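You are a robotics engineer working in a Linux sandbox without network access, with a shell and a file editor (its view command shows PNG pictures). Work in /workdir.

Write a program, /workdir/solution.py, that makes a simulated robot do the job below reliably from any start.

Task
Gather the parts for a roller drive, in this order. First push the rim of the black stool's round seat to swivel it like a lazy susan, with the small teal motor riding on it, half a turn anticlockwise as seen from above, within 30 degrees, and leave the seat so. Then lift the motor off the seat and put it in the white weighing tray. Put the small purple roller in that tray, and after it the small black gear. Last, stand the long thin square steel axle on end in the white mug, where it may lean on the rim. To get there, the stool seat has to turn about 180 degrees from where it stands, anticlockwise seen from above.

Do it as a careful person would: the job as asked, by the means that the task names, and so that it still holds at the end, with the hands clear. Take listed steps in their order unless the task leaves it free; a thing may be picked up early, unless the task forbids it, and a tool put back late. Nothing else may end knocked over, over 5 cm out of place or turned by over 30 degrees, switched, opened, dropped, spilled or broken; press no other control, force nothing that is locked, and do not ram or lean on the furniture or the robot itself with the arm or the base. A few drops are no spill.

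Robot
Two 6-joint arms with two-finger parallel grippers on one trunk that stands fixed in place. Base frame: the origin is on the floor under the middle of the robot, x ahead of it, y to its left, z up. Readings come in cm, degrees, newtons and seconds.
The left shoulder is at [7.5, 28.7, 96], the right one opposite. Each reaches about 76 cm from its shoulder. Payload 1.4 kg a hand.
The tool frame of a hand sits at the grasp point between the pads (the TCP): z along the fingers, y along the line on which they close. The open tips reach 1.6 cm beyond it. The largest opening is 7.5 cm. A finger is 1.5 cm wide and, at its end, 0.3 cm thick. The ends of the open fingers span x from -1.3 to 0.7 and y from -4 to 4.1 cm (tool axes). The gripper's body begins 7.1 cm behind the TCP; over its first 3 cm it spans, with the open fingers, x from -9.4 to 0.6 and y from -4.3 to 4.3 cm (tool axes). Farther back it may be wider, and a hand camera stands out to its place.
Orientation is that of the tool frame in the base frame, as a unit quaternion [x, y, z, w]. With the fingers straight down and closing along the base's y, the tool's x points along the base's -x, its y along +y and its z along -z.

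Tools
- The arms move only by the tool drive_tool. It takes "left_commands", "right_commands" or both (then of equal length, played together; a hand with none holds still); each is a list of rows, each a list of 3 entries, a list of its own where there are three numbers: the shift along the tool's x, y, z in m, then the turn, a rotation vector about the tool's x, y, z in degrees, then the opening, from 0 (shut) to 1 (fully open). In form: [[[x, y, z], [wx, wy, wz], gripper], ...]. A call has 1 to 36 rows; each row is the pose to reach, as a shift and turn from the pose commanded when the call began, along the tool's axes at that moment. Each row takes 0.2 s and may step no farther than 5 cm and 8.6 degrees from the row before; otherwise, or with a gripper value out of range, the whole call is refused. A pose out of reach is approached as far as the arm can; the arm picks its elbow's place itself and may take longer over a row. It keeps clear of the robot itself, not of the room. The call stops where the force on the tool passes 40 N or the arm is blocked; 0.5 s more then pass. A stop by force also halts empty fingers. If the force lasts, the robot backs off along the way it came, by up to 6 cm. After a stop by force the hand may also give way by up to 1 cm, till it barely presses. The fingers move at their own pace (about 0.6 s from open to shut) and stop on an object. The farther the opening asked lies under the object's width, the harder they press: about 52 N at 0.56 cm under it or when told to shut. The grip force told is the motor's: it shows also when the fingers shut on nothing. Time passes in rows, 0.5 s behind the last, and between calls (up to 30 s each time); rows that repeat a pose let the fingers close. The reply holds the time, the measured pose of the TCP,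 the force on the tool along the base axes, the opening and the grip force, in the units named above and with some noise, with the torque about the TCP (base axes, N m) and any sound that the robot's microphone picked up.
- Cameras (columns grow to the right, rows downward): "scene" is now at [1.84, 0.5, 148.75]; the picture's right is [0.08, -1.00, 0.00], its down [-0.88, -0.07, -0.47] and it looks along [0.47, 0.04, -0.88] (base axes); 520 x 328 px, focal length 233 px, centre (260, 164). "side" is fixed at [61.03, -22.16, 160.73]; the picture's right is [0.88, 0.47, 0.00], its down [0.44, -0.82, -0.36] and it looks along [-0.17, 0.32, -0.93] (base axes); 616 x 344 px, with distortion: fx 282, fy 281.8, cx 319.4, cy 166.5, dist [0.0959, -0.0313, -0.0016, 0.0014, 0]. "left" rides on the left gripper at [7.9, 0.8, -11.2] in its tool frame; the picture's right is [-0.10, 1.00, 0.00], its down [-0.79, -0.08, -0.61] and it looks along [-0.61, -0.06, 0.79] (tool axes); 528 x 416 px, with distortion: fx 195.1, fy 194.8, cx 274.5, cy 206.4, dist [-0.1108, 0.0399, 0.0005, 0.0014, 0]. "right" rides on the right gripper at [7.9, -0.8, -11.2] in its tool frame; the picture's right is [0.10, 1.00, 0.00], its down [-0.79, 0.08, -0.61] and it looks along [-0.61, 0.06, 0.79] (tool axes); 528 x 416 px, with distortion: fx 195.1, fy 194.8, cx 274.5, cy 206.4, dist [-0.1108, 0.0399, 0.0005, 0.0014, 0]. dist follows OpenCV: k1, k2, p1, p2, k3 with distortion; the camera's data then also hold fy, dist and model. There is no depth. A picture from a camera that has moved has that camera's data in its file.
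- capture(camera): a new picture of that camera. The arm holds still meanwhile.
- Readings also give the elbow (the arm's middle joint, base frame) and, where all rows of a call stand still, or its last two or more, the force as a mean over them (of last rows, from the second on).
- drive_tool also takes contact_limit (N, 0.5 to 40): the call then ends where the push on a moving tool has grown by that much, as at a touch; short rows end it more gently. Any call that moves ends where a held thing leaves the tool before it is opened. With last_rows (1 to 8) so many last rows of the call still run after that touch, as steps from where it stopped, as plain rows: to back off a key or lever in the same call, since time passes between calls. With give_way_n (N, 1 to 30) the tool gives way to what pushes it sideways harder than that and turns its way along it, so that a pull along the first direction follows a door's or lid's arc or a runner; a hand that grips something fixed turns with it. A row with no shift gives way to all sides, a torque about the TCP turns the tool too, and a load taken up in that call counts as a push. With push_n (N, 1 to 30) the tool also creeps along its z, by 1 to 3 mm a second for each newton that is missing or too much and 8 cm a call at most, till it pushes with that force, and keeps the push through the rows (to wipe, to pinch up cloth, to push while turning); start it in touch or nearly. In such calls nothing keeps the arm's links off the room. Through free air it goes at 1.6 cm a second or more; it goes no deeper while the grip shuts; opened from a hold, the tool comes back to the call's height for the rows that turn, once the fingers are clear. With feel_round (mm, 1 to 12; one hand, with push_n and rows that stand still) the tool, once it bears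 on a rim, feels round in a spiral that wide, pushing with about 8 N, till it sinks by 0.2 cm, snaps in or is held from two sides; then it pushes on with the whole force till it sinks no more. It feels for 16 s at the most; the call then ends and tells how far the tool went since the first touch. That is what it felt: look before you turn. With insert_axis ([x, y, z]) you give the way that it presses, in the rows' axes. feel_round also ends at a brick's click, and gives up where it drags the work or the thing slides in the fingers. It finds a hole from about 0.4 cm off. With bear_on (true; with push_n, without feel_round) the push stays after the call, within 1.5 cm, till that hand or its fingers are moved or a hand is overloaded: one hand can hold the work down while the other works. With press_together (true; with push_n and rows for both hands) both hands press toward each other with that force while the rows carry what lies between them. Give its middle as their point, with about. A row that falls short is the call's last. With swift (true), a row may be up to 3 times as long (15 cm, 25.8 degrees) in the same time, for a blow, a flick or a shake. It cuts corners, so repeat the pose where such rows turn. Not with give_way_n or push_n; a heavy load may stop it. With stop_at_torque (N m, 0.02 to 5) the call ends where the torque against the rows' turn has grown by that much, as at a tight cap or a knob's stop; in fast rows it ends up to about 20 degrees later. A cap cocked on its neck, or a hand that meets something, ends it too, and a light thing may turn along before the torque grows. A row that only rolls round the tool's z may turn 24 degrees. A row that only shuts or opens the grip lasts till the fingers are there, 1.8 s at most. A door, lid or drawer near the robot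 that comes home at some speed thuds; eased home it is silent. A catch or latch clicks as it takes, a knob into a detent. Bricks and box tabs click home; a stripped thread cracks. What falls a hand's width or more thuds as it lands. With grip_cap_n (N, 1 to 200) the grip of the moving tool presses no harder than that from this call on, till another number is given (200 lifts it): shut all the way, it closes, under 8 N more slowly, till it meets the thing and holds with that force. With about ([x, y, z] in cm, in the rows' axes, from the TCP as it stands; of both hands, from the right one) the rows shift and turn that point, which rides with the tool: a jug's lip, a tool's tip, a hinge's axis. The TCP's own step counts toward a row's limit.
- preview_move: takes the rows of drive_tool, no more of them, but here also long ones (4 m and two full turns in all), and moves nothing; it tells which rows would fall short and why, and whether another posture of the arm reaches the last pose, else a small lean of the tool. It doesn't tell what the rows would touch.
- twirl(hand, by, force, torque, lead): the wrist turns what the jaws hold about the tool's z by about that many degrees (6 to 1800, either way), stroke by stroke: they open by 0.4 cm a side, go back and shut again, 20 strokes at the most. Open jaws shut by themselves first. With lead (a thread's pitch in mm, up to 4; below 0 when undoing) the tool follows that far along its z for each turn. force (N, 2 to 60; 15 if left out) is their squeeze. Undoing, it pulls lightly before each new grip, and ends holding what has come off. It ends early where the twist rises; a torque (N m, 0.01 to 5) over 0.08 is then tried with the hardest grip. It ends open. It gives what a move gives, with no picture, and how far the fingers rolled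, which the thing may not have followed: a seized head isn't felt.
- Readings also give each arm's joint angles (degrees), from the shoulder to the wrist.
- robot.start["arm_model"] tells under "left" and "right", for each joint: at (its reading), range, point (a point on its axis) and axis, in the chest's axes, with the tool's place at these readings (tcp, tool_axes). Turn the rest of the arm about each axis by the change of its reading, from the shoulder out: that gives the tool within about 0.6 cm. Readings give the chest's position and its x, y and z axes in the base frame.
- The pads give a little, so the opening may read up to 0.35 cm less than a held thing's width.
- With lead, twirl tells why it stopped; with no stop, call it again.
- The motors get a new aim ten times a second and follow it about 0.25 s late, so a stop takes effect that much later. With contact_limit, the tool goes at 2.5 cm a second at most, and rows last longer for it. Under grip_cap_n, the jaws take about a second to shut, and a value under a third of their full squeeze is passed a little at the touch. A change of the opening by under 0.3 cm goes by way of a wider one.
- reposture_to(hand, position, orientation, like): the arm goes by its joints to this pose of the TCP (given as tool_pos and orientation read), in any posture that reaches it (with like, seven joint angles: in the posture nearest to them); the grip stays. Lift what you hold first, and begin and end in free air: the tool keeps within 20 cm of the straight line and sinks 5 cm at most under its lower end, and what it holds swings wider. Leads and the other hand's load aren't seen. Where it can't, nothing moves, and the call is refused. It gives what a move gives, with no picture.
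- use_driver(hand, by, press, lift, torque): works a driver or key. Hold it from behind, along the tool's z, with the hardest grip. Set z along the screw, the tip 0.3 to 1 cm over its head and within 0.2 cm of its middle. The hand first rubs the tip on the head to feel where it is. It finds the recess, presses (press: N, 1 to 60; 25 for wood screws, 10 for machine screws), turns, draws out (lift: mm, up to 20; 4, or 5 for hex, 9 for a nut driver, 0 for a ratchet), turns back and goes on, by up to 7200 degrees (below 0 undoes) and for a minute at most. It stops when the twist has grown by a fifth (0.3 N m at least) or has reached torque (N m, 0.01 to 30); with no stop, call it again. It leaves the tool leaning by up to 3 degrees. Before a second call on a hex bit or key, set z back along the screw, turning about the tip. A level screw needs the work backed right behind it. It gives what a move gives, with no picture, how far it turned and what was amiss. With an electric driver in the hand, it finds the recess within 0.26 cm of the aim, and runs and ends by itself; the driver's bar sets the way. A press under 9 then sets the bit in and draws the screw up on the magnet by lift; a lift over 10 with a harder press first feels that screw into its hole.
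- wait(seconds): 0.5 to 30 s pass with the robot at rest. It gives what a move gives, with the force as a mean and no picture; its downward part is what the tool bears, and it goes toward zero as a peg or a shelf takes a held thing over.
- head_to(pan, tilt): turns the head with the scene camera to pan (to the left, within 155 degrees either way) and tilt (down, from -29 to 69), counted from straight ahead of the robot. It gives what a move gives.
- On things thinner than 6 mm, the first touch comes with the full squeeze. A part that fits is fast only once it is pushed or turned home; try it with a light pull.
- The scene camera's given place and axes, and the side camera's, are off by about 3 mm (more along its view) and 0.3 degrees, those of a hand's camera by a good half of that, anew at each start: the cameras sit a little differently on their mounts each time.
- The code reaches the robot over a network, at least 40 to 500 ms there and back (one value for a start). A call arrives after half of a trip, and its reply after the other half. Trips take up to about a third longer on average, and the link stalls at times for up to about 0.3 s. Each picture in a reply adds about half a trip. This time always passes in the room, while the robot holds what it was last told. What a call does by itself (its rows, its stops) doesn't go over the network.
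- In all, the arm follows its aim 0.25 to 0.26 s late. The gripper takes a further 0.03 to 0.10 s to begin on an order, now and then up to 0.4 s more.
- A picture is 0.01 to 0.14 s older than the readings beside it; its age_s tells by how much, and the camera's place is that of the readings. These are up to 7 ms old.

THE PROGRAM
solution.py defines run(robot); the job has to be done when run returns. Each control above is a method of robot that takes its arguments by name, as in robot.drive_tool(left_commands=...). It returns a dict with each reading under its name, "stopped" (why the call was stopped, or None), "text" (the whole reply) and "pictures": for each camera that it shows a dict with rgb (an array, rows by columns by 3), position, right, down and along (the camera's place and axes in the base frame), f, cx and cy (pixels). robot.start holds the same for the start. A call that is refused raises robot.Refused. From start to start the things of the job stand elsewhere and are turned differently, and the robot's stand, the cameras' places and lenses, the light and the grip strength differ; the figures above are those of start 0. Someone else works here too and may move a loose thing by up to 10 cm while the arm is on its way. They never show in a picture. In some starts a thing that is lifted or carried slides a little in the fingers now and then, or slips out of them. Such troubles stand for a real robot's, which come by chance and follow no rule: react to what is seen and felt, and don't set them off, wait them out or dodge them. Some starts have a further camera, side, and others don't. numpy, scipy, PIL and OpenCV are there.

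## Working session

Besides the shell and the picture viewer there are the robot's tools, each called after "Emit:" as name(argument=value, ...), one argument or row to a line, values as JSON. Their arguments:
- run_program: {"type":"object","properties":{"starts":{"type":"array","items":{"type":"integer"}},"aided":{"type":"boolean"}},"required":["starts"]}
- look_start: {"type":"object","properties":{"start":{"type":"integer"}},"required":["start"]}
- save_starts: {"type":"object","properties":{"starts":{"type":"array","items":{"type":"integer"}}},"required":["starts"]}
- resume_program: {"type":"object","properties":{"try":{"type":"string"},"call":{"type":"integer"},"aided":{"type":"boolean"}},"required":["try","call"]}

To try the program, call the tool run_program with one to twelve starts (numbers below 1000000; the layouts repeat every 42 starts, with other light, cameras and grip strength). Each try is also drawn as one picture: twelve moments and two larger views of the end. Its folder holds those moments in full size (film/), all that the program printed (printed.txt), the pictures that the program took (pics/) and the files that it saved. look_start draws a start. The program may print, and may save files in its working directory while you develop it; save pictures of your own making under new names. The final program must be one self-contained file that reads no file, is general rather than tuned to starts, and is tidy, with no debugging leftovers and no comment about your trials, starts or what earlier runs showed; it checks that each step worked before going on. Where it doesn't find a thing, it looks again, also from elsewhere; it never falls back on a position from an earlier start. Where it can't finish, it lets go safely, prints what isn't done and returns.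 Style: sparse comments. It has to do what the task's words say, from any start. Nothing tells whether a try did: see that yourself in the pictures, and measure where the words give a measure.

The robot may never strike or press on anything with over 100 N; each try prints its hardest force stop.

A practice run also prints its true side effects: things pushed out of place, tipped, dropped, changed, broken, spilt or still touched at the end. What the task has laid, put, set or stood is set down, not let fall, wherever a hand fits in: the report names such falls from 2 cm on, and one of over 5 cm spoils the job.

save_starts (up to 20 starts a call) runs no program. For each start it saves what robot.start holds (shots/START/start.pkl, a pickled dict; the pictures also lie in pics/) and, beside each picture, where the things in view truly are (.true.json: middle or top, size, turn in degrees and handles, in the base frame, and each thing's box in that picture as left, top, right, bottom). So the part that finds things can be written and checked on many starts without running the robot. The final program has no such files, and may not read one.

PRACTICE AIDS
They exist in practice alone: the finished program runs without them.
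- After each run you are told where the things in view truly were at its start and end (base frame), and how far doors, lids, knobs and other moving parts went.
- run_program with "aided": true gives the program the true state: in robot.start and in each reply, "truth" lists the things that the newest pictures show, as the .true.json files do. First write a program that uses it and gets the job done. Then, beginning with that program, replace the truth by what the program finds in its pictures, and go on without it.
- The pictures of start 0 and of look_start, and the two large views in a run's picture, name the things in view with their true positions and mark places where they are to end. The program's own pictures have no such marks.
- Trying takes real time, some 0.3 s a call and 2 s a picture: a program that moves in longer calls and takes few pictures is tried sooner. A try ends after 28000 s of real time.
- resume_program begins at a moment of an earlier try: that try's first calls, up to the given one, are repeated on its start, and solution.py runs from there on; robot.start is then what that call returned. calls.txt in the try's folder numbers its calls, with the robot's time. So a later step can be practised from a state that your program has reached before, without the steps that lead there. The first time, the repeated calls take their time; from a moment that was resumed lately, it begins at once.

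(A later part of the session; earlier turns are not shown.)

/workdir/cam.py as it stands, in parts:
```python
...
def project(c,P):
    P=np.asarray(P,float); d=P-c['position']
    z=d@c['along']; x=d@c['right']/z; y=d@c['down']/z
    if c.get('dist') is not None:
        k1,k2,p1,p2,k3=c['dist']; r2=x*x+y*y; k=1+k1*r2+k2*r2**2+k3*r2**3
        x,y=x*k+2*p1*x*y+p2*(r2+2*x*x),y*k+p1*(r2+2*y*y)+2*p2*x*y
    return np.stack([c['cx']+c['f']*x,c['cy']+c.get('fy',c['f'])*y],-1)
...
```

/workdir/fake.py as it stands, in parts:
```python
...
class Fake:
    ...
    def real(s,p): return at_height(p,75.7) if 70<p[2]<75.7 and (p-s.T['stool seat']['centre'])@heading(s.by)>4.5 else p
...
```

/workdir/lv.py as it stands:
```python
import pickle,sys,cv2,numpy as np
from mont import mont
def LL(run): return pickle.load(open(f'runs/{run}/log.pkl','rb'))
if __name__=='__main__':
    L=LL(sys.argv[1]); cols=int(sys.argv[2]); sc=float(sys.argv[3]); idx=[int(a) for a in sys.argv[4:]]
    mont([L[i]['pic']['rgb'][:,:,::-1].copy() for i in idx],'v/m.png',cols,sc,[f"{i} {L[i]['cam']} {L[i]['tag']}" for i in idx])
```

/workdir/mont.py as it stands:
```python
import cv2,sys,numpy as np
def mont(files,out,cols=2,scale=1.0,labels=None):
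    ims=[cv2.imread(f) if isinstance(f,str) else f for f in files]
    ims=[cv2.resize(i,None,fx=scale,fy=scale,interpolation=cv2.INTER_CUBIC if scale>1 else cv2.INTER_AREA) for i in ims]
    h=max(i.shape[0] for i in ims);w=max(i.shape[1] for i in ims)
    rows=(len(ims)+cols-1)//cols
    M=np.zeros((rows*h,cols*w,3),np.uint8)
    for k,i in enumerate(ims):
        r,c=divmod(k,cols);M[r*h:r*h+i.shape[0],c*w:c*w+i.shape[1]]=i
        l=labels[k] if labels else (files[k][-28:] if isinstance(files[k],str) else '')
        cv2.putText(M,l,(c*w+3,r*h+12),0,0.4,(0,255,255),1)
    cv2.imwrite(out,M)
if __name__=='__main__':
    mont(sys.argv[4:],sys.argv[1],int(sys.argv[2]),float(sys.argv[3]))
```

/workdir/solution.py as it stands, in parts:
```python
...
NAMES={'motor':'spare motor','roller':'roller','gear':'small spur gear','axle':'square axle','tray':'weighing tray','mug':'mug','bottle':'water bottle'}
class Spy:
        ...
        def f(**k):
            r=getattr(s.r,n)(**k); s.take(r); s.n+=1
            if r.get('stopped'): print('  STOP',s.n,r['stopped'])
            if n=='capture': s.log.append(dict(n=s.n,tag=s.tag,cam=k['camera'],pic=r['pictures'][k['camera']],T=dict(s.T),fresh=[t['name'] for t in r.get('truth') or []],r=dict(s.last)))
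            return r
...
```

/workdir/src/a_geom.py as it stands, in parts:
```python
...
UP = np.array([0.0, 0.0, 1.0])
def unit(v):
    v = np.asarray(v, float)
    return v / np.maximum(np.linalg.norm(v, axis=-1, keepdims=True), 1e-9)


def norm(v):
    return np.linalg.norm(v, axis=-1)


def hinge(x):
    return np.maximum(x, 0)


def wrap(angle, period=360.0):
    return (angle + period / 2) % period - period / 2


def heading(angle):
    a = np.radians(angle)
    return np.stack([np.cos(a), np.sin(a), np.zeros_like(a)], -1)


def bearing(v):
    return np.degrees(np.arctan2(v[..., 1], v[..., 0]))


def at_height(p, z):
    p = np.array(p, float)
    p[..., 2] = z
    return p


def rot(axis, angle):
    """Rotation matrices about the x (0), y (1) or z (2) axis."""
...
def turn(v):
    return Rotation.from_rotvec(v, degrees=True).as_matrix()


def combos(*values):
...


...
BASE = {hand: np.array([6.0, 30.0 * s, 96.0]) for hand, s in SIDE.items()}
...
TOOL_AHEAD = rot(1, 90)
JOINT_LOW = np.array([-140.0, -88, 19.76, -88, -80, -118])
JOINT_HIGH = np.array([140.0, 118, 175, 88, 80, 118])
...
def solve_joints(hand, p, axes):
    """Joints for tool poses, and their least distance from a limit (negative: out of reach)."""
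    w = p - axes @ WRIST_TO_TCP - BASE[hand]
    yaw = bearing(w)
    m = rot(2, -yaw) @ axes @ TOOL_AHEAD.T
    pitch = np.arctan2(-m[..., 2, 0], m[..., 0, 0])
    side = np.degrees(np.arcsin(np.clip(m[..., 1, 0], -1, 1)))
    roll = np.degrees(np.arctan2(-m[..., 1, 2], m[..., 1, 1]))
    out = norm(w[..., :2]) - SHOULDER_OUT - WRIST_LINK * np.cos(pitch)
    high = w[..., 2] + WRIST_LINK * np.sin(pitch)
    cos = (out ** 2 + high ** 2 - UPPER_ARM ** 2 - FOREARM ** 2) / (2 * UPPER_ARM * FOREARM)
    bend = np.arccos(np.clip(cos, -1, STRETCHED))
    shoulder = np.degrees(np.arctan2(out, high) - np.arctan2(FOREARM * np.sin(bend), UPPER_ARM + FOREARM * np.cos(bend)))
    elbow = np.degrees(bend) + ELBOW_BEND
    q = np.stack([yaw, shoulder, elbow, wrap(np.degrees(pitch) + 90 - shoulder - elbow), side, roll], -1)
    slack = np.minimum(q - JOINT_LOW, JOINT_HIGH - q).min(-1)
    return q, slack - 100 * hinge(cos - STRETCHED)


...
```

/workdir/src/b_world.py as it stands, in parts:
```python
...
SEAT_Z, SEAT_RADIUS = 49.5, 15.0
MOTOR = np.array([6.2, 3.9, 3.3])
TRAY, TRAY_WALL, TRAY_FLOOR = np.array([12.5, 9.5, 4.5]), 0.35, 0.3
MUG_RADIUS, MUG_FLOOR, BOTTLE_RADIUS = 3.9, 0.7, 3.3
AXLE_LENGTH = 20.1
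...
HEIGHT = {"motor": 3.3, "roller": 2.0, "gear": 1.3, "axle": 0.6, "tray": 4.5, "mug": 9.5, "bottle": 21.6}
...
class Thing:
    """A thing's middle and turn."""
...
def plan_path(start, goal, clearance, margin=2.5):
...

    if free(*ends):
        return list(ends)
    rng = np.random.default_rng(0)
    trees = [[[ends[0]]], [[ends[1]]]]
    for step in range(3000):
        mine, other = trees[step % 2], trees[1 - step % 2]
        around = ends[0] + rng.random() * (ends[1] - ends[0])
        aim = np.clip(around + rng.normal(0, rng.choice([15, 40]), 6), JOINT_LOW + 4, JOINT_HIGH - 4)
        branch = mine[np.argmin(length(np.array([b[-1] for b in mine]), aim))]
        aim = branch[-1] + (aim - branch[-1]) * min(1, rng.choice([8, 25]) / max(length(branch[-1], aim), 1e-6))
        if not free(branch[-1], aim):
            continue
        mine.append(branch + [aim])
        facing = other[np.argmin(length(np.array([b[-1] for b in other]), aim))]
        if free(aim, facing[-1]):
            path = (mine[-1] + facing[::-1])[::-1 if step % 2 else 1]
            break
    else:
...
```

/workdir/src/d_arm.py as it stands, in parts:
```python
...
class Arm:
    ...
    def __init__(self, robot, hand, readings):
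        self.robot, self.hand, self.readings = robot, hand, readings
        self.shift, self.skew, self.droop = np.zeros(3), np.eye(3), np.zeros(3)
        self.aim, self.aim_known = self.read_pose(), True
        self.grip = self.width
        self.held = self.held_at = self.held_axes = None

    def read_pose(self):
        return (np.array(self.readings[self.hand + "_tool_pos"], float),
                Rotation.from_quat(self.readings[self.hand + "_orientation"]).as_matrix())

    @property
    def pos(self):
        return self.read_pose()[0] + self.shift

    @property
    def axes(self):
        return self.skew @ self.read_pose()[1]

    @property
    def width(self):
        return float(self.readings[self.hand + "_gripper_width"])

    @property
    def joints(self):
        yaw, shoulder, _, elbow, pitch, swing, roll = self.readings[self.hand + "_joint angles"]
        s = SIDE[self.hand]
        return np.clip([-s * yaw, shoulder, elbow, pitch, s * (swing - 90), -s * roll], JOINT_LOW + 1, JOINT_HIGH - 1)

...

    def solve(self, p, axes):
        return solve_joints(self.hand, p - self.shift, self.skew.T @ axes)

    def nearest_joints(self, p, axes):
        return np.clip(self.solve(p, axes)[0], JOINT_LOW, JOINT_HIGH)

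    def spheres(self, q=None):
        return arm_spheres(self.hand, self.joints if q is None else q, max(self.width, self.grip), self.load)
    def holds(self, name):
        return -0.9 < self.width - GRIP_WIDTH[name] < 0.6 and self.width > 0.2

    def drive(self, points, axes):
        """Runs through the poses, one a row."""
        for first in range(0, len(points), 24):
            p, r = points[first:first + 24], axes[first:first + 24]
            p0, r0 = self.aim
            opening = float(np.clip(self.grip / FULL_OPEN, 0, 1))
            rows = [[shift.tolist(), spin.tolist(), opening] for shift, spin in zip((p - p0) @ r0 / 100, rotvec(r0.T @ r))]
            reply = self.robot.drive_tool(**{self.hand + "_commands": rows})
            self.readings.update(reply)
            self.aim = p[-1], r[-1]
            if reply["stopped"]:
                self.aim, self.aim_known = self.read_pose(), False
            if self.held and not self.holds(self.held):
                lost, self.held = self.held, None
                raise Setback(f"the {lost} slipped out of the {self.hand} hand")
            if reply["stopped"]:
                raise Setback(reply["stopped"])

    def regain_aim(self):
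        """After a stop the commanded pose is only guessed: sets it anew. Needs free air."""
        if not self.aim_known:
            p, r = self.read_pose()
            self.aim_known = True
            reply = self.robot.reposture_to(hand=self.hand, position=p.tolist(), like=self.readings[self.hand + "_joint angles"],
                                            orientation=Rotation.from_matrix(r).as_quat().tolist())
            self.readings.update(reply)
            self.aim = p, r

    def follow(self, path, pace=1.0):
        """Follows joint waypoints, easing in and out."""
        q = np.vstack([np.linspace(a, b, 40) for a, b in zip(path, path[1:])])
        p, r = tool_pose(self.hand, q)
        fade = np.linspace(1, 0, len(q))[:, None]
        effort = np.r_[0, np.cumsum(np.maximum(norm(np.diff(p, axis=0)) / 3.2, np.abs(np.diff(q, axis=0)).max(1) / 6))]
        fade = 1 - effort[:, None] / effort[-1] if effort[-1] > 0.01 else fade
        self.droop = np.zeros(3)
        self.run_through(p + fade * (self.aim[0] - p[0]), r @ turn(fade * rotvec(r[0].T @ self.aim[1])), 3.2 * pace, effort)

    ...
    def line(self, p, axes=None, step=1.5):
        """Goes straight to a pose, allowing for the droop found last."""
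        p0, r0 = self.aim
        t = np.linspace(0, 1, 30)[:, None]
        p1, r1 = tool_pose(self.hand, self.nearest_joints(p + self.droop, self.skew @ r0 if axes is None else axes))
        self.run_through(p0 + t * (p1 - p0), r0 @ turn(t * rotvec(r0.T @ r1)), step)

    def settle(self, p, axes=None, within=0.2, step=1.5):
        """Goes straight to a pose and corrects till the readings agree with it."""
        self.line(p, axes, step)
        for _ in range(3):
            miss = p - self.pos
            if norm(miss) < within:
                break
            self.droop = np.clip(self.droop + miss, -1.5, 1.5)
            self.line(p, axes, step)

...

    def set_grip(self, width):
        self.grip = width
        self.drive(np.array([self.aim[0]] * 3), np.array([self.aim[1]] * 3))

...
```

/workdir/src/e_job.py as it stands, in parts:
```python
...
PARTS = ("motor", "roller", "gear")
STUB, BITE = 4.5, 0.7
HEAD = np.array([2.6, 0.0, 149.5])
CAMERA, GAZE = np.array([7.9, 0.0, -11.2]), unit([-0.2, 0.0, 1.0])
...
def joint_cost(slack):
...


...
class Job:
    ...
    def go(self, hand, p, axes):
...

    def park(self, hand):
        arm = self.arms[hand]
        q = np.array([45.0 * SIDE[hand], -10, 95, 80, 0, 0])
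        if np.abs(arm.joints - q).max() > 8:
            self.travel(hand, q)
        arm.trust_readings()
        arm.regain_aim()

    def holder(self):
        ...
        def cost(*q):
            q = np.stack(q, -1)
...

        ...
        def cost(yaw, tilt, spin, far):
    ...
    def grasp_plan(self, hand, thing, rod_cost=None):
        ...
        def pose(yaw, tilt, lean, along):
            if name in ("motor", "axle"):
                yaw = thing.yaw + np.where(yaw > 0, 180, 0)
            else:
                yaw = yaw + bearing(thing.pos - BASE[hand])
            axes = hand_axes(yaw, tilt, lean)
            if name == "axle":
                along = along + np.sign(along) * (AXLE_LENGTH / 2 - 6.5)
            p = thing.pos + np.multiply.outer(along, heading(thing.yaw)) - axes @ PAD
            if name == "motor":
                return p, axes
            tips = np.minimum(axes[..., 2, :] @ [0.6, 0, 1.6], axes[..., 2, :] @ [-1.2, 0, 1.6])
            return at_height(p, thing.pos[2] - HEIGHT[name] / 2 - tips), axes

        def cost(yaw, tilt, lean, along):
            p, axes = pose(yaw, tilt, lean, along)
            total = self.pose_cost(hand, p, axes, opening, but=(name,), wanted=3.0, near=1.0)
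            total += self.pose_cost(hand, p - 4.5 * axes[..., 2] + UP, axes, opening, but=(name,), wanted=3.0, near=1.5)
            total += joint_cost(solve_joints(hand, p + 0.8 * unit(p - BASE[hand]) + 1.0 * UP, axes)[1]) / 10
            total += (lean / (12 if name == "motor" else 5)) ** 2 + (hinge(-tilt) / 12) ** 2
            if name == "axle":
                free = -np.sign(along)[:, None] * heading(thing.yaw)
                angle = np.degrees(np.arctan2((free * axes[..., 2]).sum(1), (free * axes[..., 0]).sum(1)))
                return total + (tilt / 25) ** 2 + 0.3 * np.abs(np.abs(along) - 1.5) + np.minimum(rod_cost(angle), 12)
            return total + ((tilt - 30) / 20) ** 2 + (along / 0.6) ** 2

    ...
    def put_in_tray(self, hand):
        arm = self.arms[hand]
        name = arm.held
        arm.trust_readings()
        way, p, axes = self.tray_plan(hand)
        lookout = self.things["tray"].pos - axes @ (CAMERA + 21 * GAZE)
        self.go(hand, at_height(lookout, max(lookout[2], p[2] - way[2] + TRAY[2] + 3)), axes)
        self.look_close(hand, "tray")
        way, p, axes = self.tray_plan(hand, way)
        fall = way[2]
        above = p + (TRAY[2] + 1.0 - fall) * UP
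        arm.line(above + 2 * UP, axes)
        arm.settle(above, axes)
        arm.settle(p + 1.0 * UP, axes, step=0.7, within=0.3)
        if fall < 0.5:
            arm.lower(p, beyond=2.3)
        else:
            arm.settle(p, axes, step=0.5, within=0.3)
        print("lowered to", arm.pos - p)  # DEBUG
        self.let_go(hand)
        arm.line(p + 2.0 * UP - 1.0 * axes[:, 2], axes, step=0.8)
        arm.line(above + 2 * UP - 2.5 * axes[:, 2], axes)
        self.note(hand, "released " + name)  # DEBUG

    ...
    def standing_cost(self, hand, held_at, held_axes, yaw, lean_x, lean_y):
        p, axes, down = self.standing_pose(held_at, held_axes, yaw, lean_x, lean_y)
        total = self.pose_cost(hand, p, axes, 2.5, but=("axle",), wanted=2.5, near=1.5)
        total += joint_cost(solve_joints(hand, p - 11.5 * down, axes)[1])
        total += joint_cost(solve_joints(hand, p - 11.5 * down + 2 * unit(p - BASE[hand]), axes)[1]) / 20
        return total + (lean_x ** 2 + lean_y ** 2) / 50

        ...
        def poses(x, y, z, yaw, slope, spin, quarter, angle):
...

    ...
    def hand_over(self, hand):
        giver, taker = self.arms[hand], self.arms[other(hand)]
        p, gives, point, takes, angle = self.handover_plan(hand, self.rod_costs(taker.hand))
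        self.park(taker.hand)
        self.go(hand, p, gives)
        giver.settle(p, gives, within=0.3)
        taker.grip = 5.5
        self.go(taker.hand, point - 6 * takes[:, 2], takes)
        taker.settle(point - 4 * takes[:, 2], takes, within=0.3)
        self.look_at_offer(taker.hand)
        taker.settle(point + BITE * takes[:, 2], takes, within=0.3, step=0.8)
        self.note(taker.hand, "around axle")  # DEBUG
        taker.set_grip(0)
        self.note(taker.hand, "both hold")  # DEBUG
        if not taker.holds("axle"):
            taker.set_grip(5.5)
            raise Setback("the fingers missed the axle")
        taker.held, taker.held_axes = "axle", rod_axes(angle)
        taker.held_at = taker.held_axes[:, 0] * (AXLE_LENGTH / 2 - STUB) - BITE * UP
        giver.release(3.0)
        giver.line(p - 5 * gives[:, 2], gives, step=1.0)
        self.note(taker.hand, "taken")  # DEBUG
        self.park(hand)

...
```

```bash
cd /workdir && cat > ed.py <<'E'
class F:
    def __init__(s,p): s.p='/workdir/src/'+p; s.s=open(s.p).read()
    def __enter__(s): return s
    def __exit__(s,t,*a):
        if t is None: open(s.p,'w').write(s.s)
    def rep(s,a,b):
        assert a in s.s,a; s.s=s.s.replace(a,b)
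    def cut(s,a,b,new):
        i=s.s.index(a); j=s.s.index(b,i) if b else len(s.s); s.s=s.s[:i]+new+s.s[j:]
E
python3 - <<'E'
from ed import F
with F('a_geom.py') as f:
    f.rep("-88, 19.76, -88","-88, 28, -88")
    f.rep("slack = np.minimum(q - JOINT_LOW, JOINT_HIGH - q).min(-1)","slack = np.minimum((q - JOINT_LOW) * [1, 1, 2, 1, 1, 1], JOINT_HIGH - q).min(-1)")
    f.rep("JOINT_LOW = np","# Near a straight elbow the readings of pose and force cannot be trusted.\nSURE_ELBOW = 45.0\nJOINT_LOW = np")
with F('b_world.py') as f:
    f.rep("JOINT_LOW + 4, JOINT_HIGH - 4)\n","JOINT_LOW + 4, JOINT_HIGH - 4)\n        aim[2] = max(aim[2], SURE_ELBOW)\n")
with F('d_arm.py') as f:
    f.rep("self.aim, self.aim_known = self.read_pose(), True","self.aim = self.read_pose()")
    f.rep("self.aim, self.aim_known = self.read_pose(), False","self.aim = self.read_pose()")
    f.cut("    def regain_aim","    def follow","")
    f.rep("return np.clip([-s * yaw, shoulder, elbow, pitch, s * (swing - 90), -s * roll], JOINT_LOW + 1, JOINT_HIGH - 1)","return np.clip([-s * yaw, shoulder, elbow, pitch, s * (swing - 90), -s * roll], JOINT_LOW - [0, 0, 7, 0, 0, 0], JOINT_HIGH)")
    f.rep("    @property\n    def load(self)",'''    @property
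    def borne(self):
        return self.readings[self.hand + "_contact_force"][2] > 12

    @property
    def load(self)''')
    f.rep("self.width > 0.2","self.width > 0.15")
    f.cut("    def solve(self","    def nearest",'''    def solve(self, p, axes):
        q, slack = solve_joints(self.hand, p - self.shift, self.skew.T @ axes)
        if self.shift.any():
            slack = np.minimum(slack, solve_joints(self.hand, p, axes)[1])
        return q, slack

''')
    f.rep('''        t = np.linspace(0, 1, 30)[:, None]
''','''        t = np.linspace(0, 1, 30)[:, None]
        if p[2] > self.pos[2] + 1.2:
            self.droop[2] = max(self.droop[2], 0.5)
''')
    f.cut("        for _ in range(3):\n            miss","    def set_grip",'''        for _ in range(4):
            miss = p - self.pos
            if norm(miss) < within or (self.borne and miss[2] < 0):
                break
            self.droop = np.clip(self.droop + miss, -1.8, 1.8)
            self.line(p, axes, step)

    def lower(self, p, beyond=3.4):
        """Sinks to p and past it till something bears the hand. Gives the height above p reached."""
        for depth in np.arange(0.2, beyond + 0.1, 0.8):
            before = self.pos[2]
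            self.line(p - depth * UP, step=0.5)
            print(f"    lower {depth:.1f} at {self.pos - p} moved {before - self.pos[2]:.2f} droop {self.droop} F {self.readings[self.hand + '_contact_force']}")  # DEBUG
            lag = self.pos[2] - p[2] + depth - self.droop[2]
            if self.borne or (before - self.pos[2] < 0.3 and lag > 1.4):
                break
        return self.pos[2] - p[2]

''')
with F('e_job.py') as f:
    f.rep("        arm.regain_aim()\n","")
    f.rep("STUB, BITE = 4.5, 0.7","STUB = 4.5"); f.rep("point + BITE * takes[:, 2]","point"); f.rep(" - BITE * UP","")
    f.cut('''            if name == "motor":
                return p, axes''',"        def cost(yaw, tilt, lean, along)",'''            tips = np.minimum(axes[..., 2, :] @ [0.6, 0, 1.6], axes[..., 2, :] @ [-1.2, 0, 1.6])
            touch = thing.pos[2] - HEIGHT[name] / 2 - tips + np.abs(axes[..., 2, 1]) * opening / 2
            return at_height(p, np.maximum(p[..., 2], touch + 0.9) if name == "motor" else touch), axes

''')
    f.rep('''        self.go(hand, at_height(lookout, max(lookout[2], p[2] - way[2] + TRAY[2] + 3)), axes)
''','''        lookout[2] = max(lookout[2], p[2] - way[2] + TRAY[2] + 3)
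        lookouts = lookout - np.arange(12)[:, None] * heading(bearing(lookout - BASE[hand]))
        self.go(hand, lookouts[np.argmax(arm.solve(lookouts, axes)[0][:, 2] > SURE_ELBOW)], axes)
''')
    f.rep("lookout = self.things[\"tray\"].pos - axes @ (CAMERA + 21 * GAZE)","lookout = self.things[\"tray\"].pos + 1.5 * UP - axes @ (CAMERA + 21 * GAZE)")
    f.rep('''        arm.line(p + 2.0 * UP - 1.0 * axes[:, 2], axes, step=0.8)
''','''        arm.settle(above, axes, step=0.7, within=0.8)
''')
    f.rep("arm.lower(p, beyond=2.3)","arm.lower(p, beyond=1.0)")
    f.rep('''        total += joint_cost(solve_joints(hand, p - 11.5 * down, axes)[1])
''','''        q, slack = solve_joints(hand, p - 11.5 * down, axes)
        total += joint_cost(slack) + (hinge(SURE_ELBOW - q[:, 2]) / 8) ** 2
''')
E
python3 - <<'E'
import sys; sys.path.insert(0,'/workdir')
from lv import *
from solution import *
from cam import project
runs=['007_start0','007_start12','007_start14']+[f'008_start{s}' for s in (1,2,5,10,13,20,23,25,34,35,37,39)]
ims=[];acc=[]
def patch(pic,c,yaw,z,half,res):
    u,v=np.meshgrid(np.arange(-half,half,res)+res/2,np.arange(half,-half,-res)-res/2)
    P=np.stack([u,v,0*u],-1)@rot(2,yaw).T+at_height(c,z); uv=(project(pic,P)-.5).astype('f4')
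    return cv2.remap(pic['rgb'][:,:,::-1].copy(),uv[...,0],uv[...,1],cv2.INTER_CUBIC)
rows=[[] for _ in range(6)]
for r in runs[:13]:
    L=LL(r); l=L[0]; T=l['T']
    for k,(n,z,h) in enumerate((('motor',52.7,6),('roller',75,4),('gear',75,4),('tray',77,10),('mug',80,10),('axle',74.3,12))):
        t=T[NAMES[n]]; rows[k].append(patch(l['pic'],t['centre'],t['yaw']+90 if n=='motor' else -90,z,h,h/60))
mont(sum(rows,[]),'v/m.png',13,1)
E
```

```text
(no output)
```

View /workdir/v/m.png

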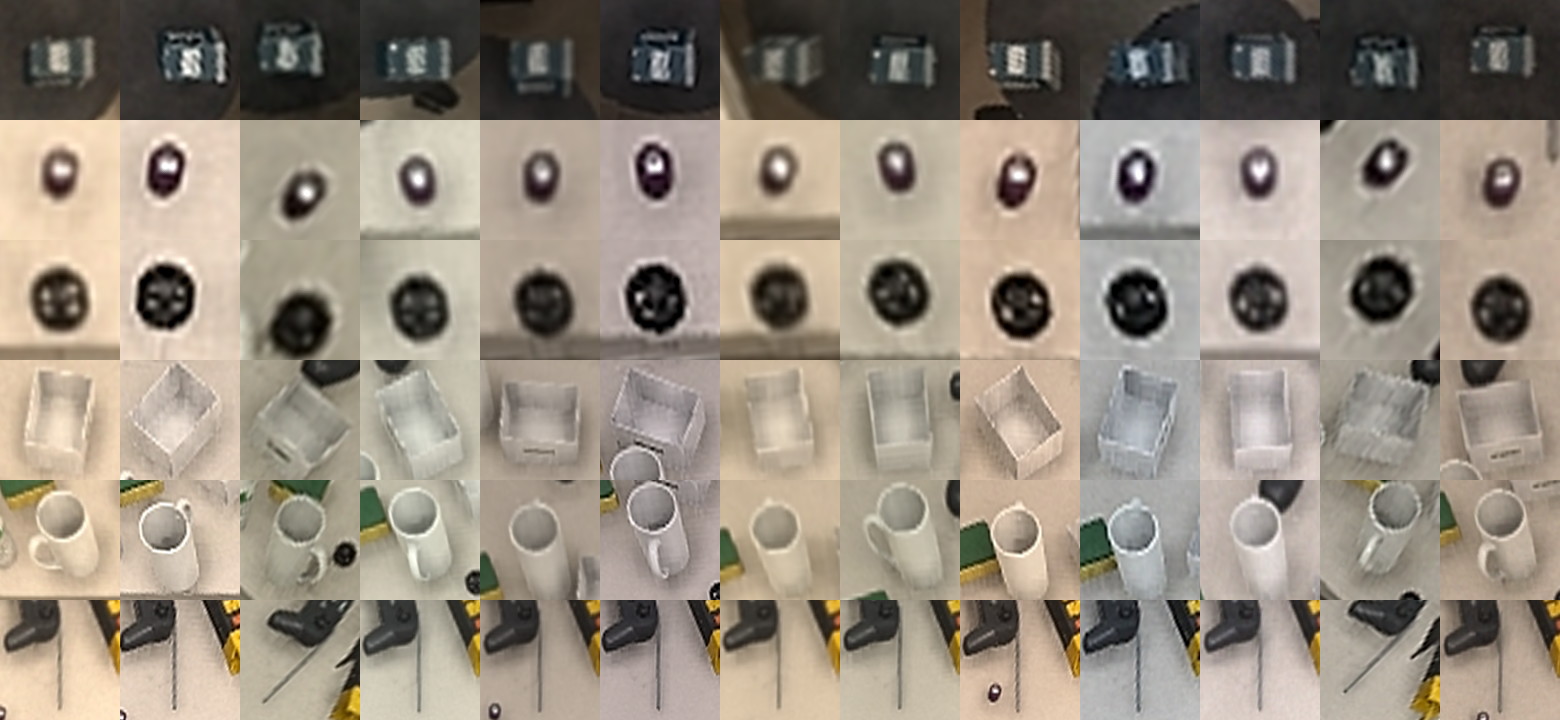

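```bash
cd /workdir && cat > src/c_view.py <<'E'
# Pictures. Each cue is a field of complex numbers whose angle tells the direction across an edge or a line.
DARKER, BLUER, EDGE, BRIGHT_LINE, DARK_LINE = range(5)


def blur(image, sigma):
    return cv2.GaussianBlur(image, (0, 0), sigma) if sigma else image


def slope(image):
    dy, dx = np.gradient(image)
    return dx + 1j * dy


def saturate(field, power, floor=2.0):
    """Scales a field to about one on clear edges and to little in the grain."""
    energy = (np.abs(field) ** (2 / power)).astype(np.float32)
    return field / (1.8 * blur(energy, 1.5) + floor * np.median(energy) + 1e-3) ** (power / 2)


class View:
    """A picture with its camera, the parts of it that the robot hides, and its cues."""

    def __init__(self, picture):
        self.rgb = np.asarray(picture["rgb"], np.float32)
        self.pos = np.array(picture["position"], float)
        self.axes = np.array([picture["right"], picture["down"], picture["along"]], float).T
        self.focal = np.array([picture["f"], picture.get("fy") or picture["f"]])
        self.middle = np.array([picture["cx"], picture["cy"]]) - 0.5
        self.dist = np.zeros(5) if picture.get("dist") is None else np.array(picture["dist"], float)
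        self.open = np.ones(self.rgb.shape[:2], np.uint8)
        self.fields = {}

    def project(self, p):
        """Pixels as column + i row."""
        x, y, z = np.moveaxis(((p - self.pos) @ self.axes).astype(np.float32), -1, 0)
        z = np.maximum(z, 0.25 * np.hypot(x, y) + 1e-6)
        x, y = x / z, y / z
        if self.dist.any():
            k1, k2, p1, p2, k3 = self.dist.tolist()
            r2 = x * x + y * y
            k = 1 + r2 * (k1 + r2 * (k2 + r2 * k3)) + 2 * (p1 * y + p2 * x)
            x, y = x * k + p2 * r2, y * k + p1 * r2
        (fx, fy), (cx, cy) = self.focal.tolist(), self.middle.tolist()
        return cx + fx * x + 1j * (cy + fy * y)

    def hide(self, centres, radii, as_one=False):
        ahead = (centres - self.pos) @ self.axes[:, 2] > radii
        centres, radii = centres[ahead], radii[ahead]
        across = unit(np.cross(centres - self.pos, self.axes[:, 1]))
        frames = np.stack([across, unit(np.cross(centres - self.pos, across))], 1)
        rims = self.project(centres[:, None] + radii[:, None, None] * (ring(1, 12)[:, :2] @ frames))
        for rim in [rims.ravel()] if as_one and rims.size else rims:
            cv2.fillConvexPoly(self.open, cv2.convexHull(np.c_[rim.real, rim.imag].round().astype(np.int32)), 0)

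    @staticmethod
    def sample(image, pixels):
        pixels = np.atleast_2d(pixels)
        return cv2.remap(image, pixels.real.astype(np.float32), pixels.imag.astype(np.float32), cv2.INTER_LINEAR)

    def colours(self, p):
        return self.sample(self.rgb, self.project(p)).reshape(p.shape)

    def shows(self, p):
        return self.sample(self.open, self.project(p)).reshape(p.shape[:-1]) > 0

    def cue(self, kind):
        grey = blur(self.rgb.mean(2), 0.8)
        red, _, blue = np.moveaxis(blur(self.rgb, 1.1), 2, 0)
        tint = 200 * (blue - red) / (blue + red + 100)
        if kind == DARKER:
            return saturate(slope(grey), 1)
        if kind == BLUER:
            return saturate(-slope(tint), 1)
        if kind == EDGE:
            return saturate(slope(grey) ** 2 + slope(2 * tint) ** 2, 2)
        dx, dy = slope(slope(grey).real), slope(slope(grey).imag)
        bend, sign = dx + 1j * dy, 1 if kind == DARK_LINE else -1
        return saturate(sign * bend, 1) * np.clip(sign * (dx.real + dy.imag) / (np.abs(bend) + 1e-6), 0, 1)

    def field(self, kind, sigma):
        if (kind, sigma) not in self.fields:
            if sigma:
                gain = np.hypot(1, sigma / 1.4)
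                field = blur(self.field(kind, 0), sigma) * np.float32([gain, gain, 1])
            else:
                cue = self.cue(kind) * self.open
                field = np.dstack([cue.real, cue.imag, self.open]).astype(np.float32)
            self.fields[kind, sigma] = field
        return self.fields[kind, sigma]


def ring(radius, count=20, z=0.0):
    return at_height(radius * heading(np.arange(count) * 360 / count), z)


def oblong(x0, x1, width, z=0.0):
    return np.array([[x0, -width / 2, z], [x1, -width / 2, z], [x1, width / 2, z], [x0, width / 2, z]])


def pieces(start, end, left, right, spacing):
    """An edge between two faces, cut into short pieces: middle, direction and the faces' normals."""
    count = max(1, int(round(norm(end - start) / spacing)))
    step = (end - start) / count
    return [(start + (k + 0.5) * step, step, left, right) for k in range(count)]


def loop(corners, spacing, normal=UP):
    """The border of a patch, seen whenever the patch faces the camera."""
    return [piece for a, b in zip(corners, np.roll(corners, -1, 0)) for piece in pieces(a, b, normal, 0 * UP, spacing)]


def prism(corners, low, high, spacing):
    """The edges of an upright prism, seen where they lie on its silhouette."""
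    after = np.roll(corners, -1, 0)
    sides = unit(np.cross(after - corners, UP))
    edges = []
    for a, b, side, next_side in zip(corners, after, sides, np.roll(sides, -1, 0)):
        edges += pieces(a + high * UP, b + high * UP, UP, side, spacing)
        edges += pieces(a + low * UP, b + low * UP, side, -UP, spacing)
        edges += pieces(b + low * UP, b + high * UP, side, next_side, spacing)
    return edges


class Outline:
    """How a thing looks: groups of edge pieces, each with the weights of the cues expected along it."""

    def __init__(self, *groups):
        self.groups = [(np.array(edges).transpose(1, 0, 2), cues) for edges, cues in groups]
        self.radius = max(norm(edges[0]).max() for edges, _ in self.groups)

    def score(self, view, pos, axes, sigma=0.0):
        """Near one for a clear match and near nought for none, for each of the poses."""
        to_base = np.swapaxes(axes, -1, -2)
        eye = (view.pos - pos)[:, None] @ axes
        total = length = 0.0
        for (points, steps, left, right), cues in self.groups:
            side = (eye[:, 0] @ left.T > (points * left).sum(1)) * np.float32(1) - (eye[:, 0] @ right.T > (points * right).sum(1))
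            seen = side.any(0)
            a, b = (view.project(pos[:, None] + (points + k * steps)[seen] @ to_base) for k in (-0.5, 0.5))
            outward = 1j * (b - a) * side[:, seen]
            size = np.minimum(np.abs(outward), 40)
            outward /= np.abs(outward) + 1e-6
            for kind, weight in cues.items():
                found = view.sample(view.field(kind, sigma), (a + b) / 2) if seen.any() else np.zeros(a.shape + (3,))
                across = outward if kind in (DARKER, BLUER) else outward ** 2
                total += weight * (size * (found[..., 0] * across.real + found[..., 1] * across.imag)).sum(1)
                length += abs(weight) * (size * (0.25 + 0.75 * found[..., 2])).sum(1)
        return total / (length + 1e-6)


def climb(score, pos, axes, moves, sigmas, tries=40, keep=4):
    """Improves several poses by ever smaller random moves (rows of shift and turn, each about a pixel). Best first."""
    rng = np.random.default_rng(0)
    for k, sigma in enumerate(sigmas):
        size = 1.2 * sigma if sigma else 0.12 * (len(sigmas) - k + 1)
        twist = rng.normal(size=(len(pos), tries, len(moves))) * rng.uniform(0.2, 1.3, (tries, 1)) * size @ moves
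        twist[:, 0] = 0
        new_pos = (pos[:, None] + twist[..., :3]).reshape(-1, 3)
        new_axes = turn(twist[..., 3:].reshape(-1, 3)) @ np.repeat(axes, tries, 0)
        scores = score(new_pos, new_axes, sigma)
        best = scores.reshape(-1, tries).argmax(1) + tries * np.arange(len(pos))
        best = best[np.argsort(-scores[best])][:max(keep, int(0.85 * len(best)))]
        pos, axes = new_pos[best], new_axes[best]
    return scores[best], pos, axes


def sweep(view, outline, spots, yaws=(0.0,), count=16):
    """The best matches of an upright outline near any of the spots, as (score, position, yaw)."""
    spots = spots[view.shows(spots)]
    if not len(spots):
        return []
    scores = np.array([np.concatenate([outline.score(view, part, rot(2, yaw), 1.2)
                                       for part in np.array_split(spots, len(spots) // 2000 + 1)]) for yaw in yaws])
    best, starts = scores.max(0), []
    while len(starts) < count and best.max() > -9:
        starts.append(np.argmax(best))
        best[norm(spots - spots[starts[-1]]) < 1.5] = -9
    pixel = norm(spots[starts[0]] - view.pos) / view.focal[0]
    moves = pixel * np.array([[1, 0, 0, 0, 0, 0], [0, 1, 0, 0, 0, 0], [0, 0, 0, 0, 0, 70 / outline.radius * (len(yaws) > 1)]])
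    scores, pos, axes = climb(lambda *pose: outline.score(view, *pose), spots[starts],
                              rot(2, np.asarray(yaws)[scores.argmax(0)[starts]]), moves, [1.2, 1.2, 0.6, 0.6, 0, 0, 0], keep=count)
    return list(zip(scores, pos, bearing(axes[..., 0])))


E
cat > src/c_look.py <<'E'
def block(size, spacing):
    return prism(oblong(-size[0] / 2, size[0] / 2, size[1]), -size[2] / 2, size[2] / 2, spacing)


def handle_edges():
    angles = np.radians(np.linspace(-90, 90, 9))
    bow = np.c_[3.9 + 3.3 * np.cos(angles), 0 * angles, 0.5 + 2.9 * np.sin(angles)]
    return [piece for a, b in zip(bow, bow[1:]) for piece in pieces(a, b, unit([0.6, 0, 1]), 0 * UP, 2)]


MOTOR_TOP = MOTOR[2] / 2
MOTOR_LABEL = loop(oblong(-1.3, 0.5, 2.6, MOTOR_TOP), 0.6), {DARKER: -1.5}
OUTLINES = {
    "seat": Outline((prism(ring(SEAT_RADIUS, 40), -1.0, 2.3, 3), {DARKER: 1})),
    "motor": Outline((block(MOTOR, 0.8), {EDGE: 0.7, BLUER: 0.3}), (loop(oblong(-3.1, 3.1, 3.8, MOTOR_TOP), 0.8), {EDGE: 0.5}), MOTOR_LABEL),
    "roller": Outline((prism(ring(1.2, 16), -0.95, 0.95, 0.7), {DARKER: 1})),
    "gear": Outline((prism(ring(1.93), -0.62, 0.62, 0.7), {DARKER: 1})),
    "axle": Outline((block([AXLE_LENGTH, 0.6, 0.6], 0.8), {DARKER: 1})),
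    "tray": Outline((block(TRAY, 1.5), {EDGE: 0.5, BLUER: 0.5}), (loop(oblong(-6.15, 6.15, 9.3, 2.25), 1.2), {BRIGHT_LINE: 1})),
    "mug": Outline((prism(ring(MUG_RADIUS), -4.75, 4.75, 2.4), {EDGE: 0.5}), (loop(ring(3.4, z=4.75), 2), {DARKER: 1}),
                   (loop(ring(3.75, z=4.75), 2), {BRIGHT_LINE: 1})),
    "handle": Outline((handle_edges(), {BRIGHT_LINE: 1})),
}


E
cat > pv.py <<'E'
import pickle,glob,time,sys,os
exec(''.join(open('/workdir/src/'+f).read() for f in('a_geom.py','b_world.py','c_view.py','c_look.py')))
from lv import LL
from mont import mont
np.set_printoptions(precision=2,suppress=True,linewidth=200)
NAMES={'motor':'spare motor','roller':'roller','gear':'small spur gear','axle':'square axle','tray':'weighing tray','mug':'mug','seat':'stool seat'}
RUNS=['007_start0','007_start12','007_start14']+[f'008_start{s}' for s in (1,2,5,10,13,20,23,25,34,35,37,39)]
def true(l,n):
    t=l['T'][NAMES[n]]; p=np.array(t['centre']); yaw=t.get('yaw',0)+90*(n=='motor')
    return Thing(n,p-1.9*heading(yaw)*(n=='mug'),yaw)
def draw(view,o,pos,axes,half=None,size=260,gain=1):
    c=view.project(pos); half=half or int(1.5*o.radius*view.focal[0]/norm(pos-view.pos))+4; k=size/2/half
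    im=cv2.warpAffine(np.clip(view.rgb[:,:,::-1]*gain*(.75+.25*view.open[...,None]),0,255).astype('u1'),np.array([[k,0,size/2-k*c.real],[0,k,size/2-k*c.imag]]),(size,size),flags=cv2.INTER_CUBIC)
    eye=(view.pos-pos)@axes
    for (P,S,A,B),_ in o.groups:
        v=(((eye-P)*A).sum(1)>0)!=(((eye-P)*B).sum(1)>0)
        for u in (view.project(pos+P[v]@axes.T)-c)*k: cv2.circle(im,(int(round(size/2+u.real)),int(round(size/2+u.imag))),1,(0,0,255),-1)
    return im
E
cat > t5.py <<'E'
from pv import *
for n,step,yaws in (('seat',1.2,[0]),('motor',.6,np.arange(0,360,20)),('roller',.6,[0]),('gear',.6,[0]),('tray',.8,np.arange(0,180,10)),('mug',.6,[0])):
    out=[];t=time.time()
    for r in RUNS:
        l=LL(r)[0]; v=View(l['pic']); T=true(l,n); seat=true(l,'seat').pos; by=l['T']['square axle']['yaw']
        if n=='seat': x,y=combos(np.arange(25,70,step),np.arange(-50,50,step)); S=np.c_[x,y,0*x+T.pos[2]]
        elif n=='motor': x,y=combos(np.arange(-14,14,step),np.arange(-14,14,step)); S=at_height(seat+np.c_[x,y,0*x],T.pos[2])[np.hypot(x,y)<14]
        else: x,y=combos(np.arange(5,45,step),np.arange(-35,35,step)); S=at_height(seat+np.c_[x,y,0*x]@rot(2,by).T,T.pos[2])
        m=sweep(v,OUTLINES[n],S,yaws); good=[a for a in m if norm(a[1]-T.pos)<2.2]; bad=[a for a in m if norm(a[1]-T.pos)>=2.2]
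        g=good[0] if good else (0,T.pos,0)
        out.append(f"{g[0]:.2f}/{bad[0][0] if bad else 0:.2f} e{norm(g[1]-T.pos):.1f}"+(f" y{wrap(g[2]-T.yaw,180 if n=='tray' else 360):.0f}" if len(yaws)>1 else ''))
    print(n,f'{(time.time()-t)/len(RUNS):.1f}s',' | '.join(out))
E
OMP_NUM_THREADS=1 python3 t5.py
```

```text
seat 0.1s 0.83/0.37 e0.1 | 0.86/0.36 e1.3 | 0.71/0.37 e1.4 | 0.77/0.37 e0.5 | 0.61/0.39 e0.1 | 0.79/0.35 e0.3 | 0.67/0.42 e0.4 | 0.77/0.36 e0.3 | 0.78/0.38 e0.3 | 0.79/0.39 e0.4 | 0.82/0.34 e0.0 | 0.73/0.37 e0.8 | 0.76/0.37 e0.8 | 0.66/0.39 e0.8 | 0.77/0.36 e0.5
motor 0.6s 0.66/0.26 e0.3 y2 | 0.67/0.34 e1.5 y0 | 0.65/0.26 e1.1 y-4 | 0.68/0.27 e0.1 y1 | 0.66/0.27 e0.2 y1 | 0.58/0.27 e0.6 y-178 | 0.56/0.34 e0.4 y-1 | 0.64/0.27 e0.6 y-3 | 0.61/0.30 e0.0 y1 | 0.60/0.38 e0.3 y-0 | 0.68/0.28 e0.4 y-1 | 0.63/0.26 e1.1 y-0 | 0.53/0.27 e0.5 y-180 | 0.66/0.27 e0.4 y-0 | 0.67/0.27 e0.7 y0
roller 0.1s 0.98/0.79 e0.4 | 0.99/0.72 e1.1 | 0.98/0.81 e1.0 | 0.97/0.73 e0.1 | 0.95/0.81 e0.2 | 0.98/0.68 e0.7 | 0.95/0.83 e0.7 | 0.98/0.76 e0.9 | 0.97/0.73 e0.3 | 0.98/0.86 e0.4 | 0.92/0.73 e0.6 | 0.99/0.74 e1.1 | 0.97/0.80 e0.3 | 1.01/0.81 e0.1 | 1.00/0.76 e0.7
gear 0.1s 1.03/0.72 e0.3 | 1.06/0.73 e1.1 | 1.02/0.74 e1.4 | 1.01/0.72 e0.3 | 1.00/0.70 e0.2 | 1.07/0.71 e0.5 | 0.97/0.73 e0.5 | 1.04/0.72 e0.8 | 1.05/0.74 e0.1 | 1.07/0.83 e0.3 | 1.03/0.72 e0.3 | 1.07/0.75 e1.0 | 1.03/0.70 e0.4 | 1.06/0.80 e0.3 | 1.06/0.77 e0.6
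tray 1.2s 0.57/0.34 e0.3 y-0 | 0.58/0.36 e1.1 y-1 | 0.47/0.34 e1.7 y4 | 0.51/0.35 e0.5 y1 | 0.59/0.36 e0.1 y-1 | 0.55/0.35 e0.6 y1 | 0.53/0.35 e0.5 y1 | 0.58/0.35 e0.8 y1 | 0.55/0.37 e0.3 y1 | 0.51/0.37 e0.3 y-1 | 0.52/0.35 e0.3 y-0 | 0.48/0.36 e1.0 y-3 | 0.52/0.34 e0.6 y0 | 0.57/0.37 e0.3 y-1 | 0.56/0.35 e1.0 y-0
mug 0.3s 0.63/0.44 e0.1 | 0.68/0.42 e1.1 | 0.62/0.42 e1.5 | 0.74/0.43 e0.6 | 0.69/0.43 e0.3 | 0.71/0.45 e0.3 | 0.75/0.43 e0.4 | 0.68/0.41 e0.8 | 0.71/0.43 e0.4 | 0.68/0.43 e0.2 | 0.66/0.42 e0.3 | 0.61/0.48 e0.5 | 0.67/0.45 e0.7 | 0.66/0.45 e0.6 | 0.69/0.41 e0.6
```

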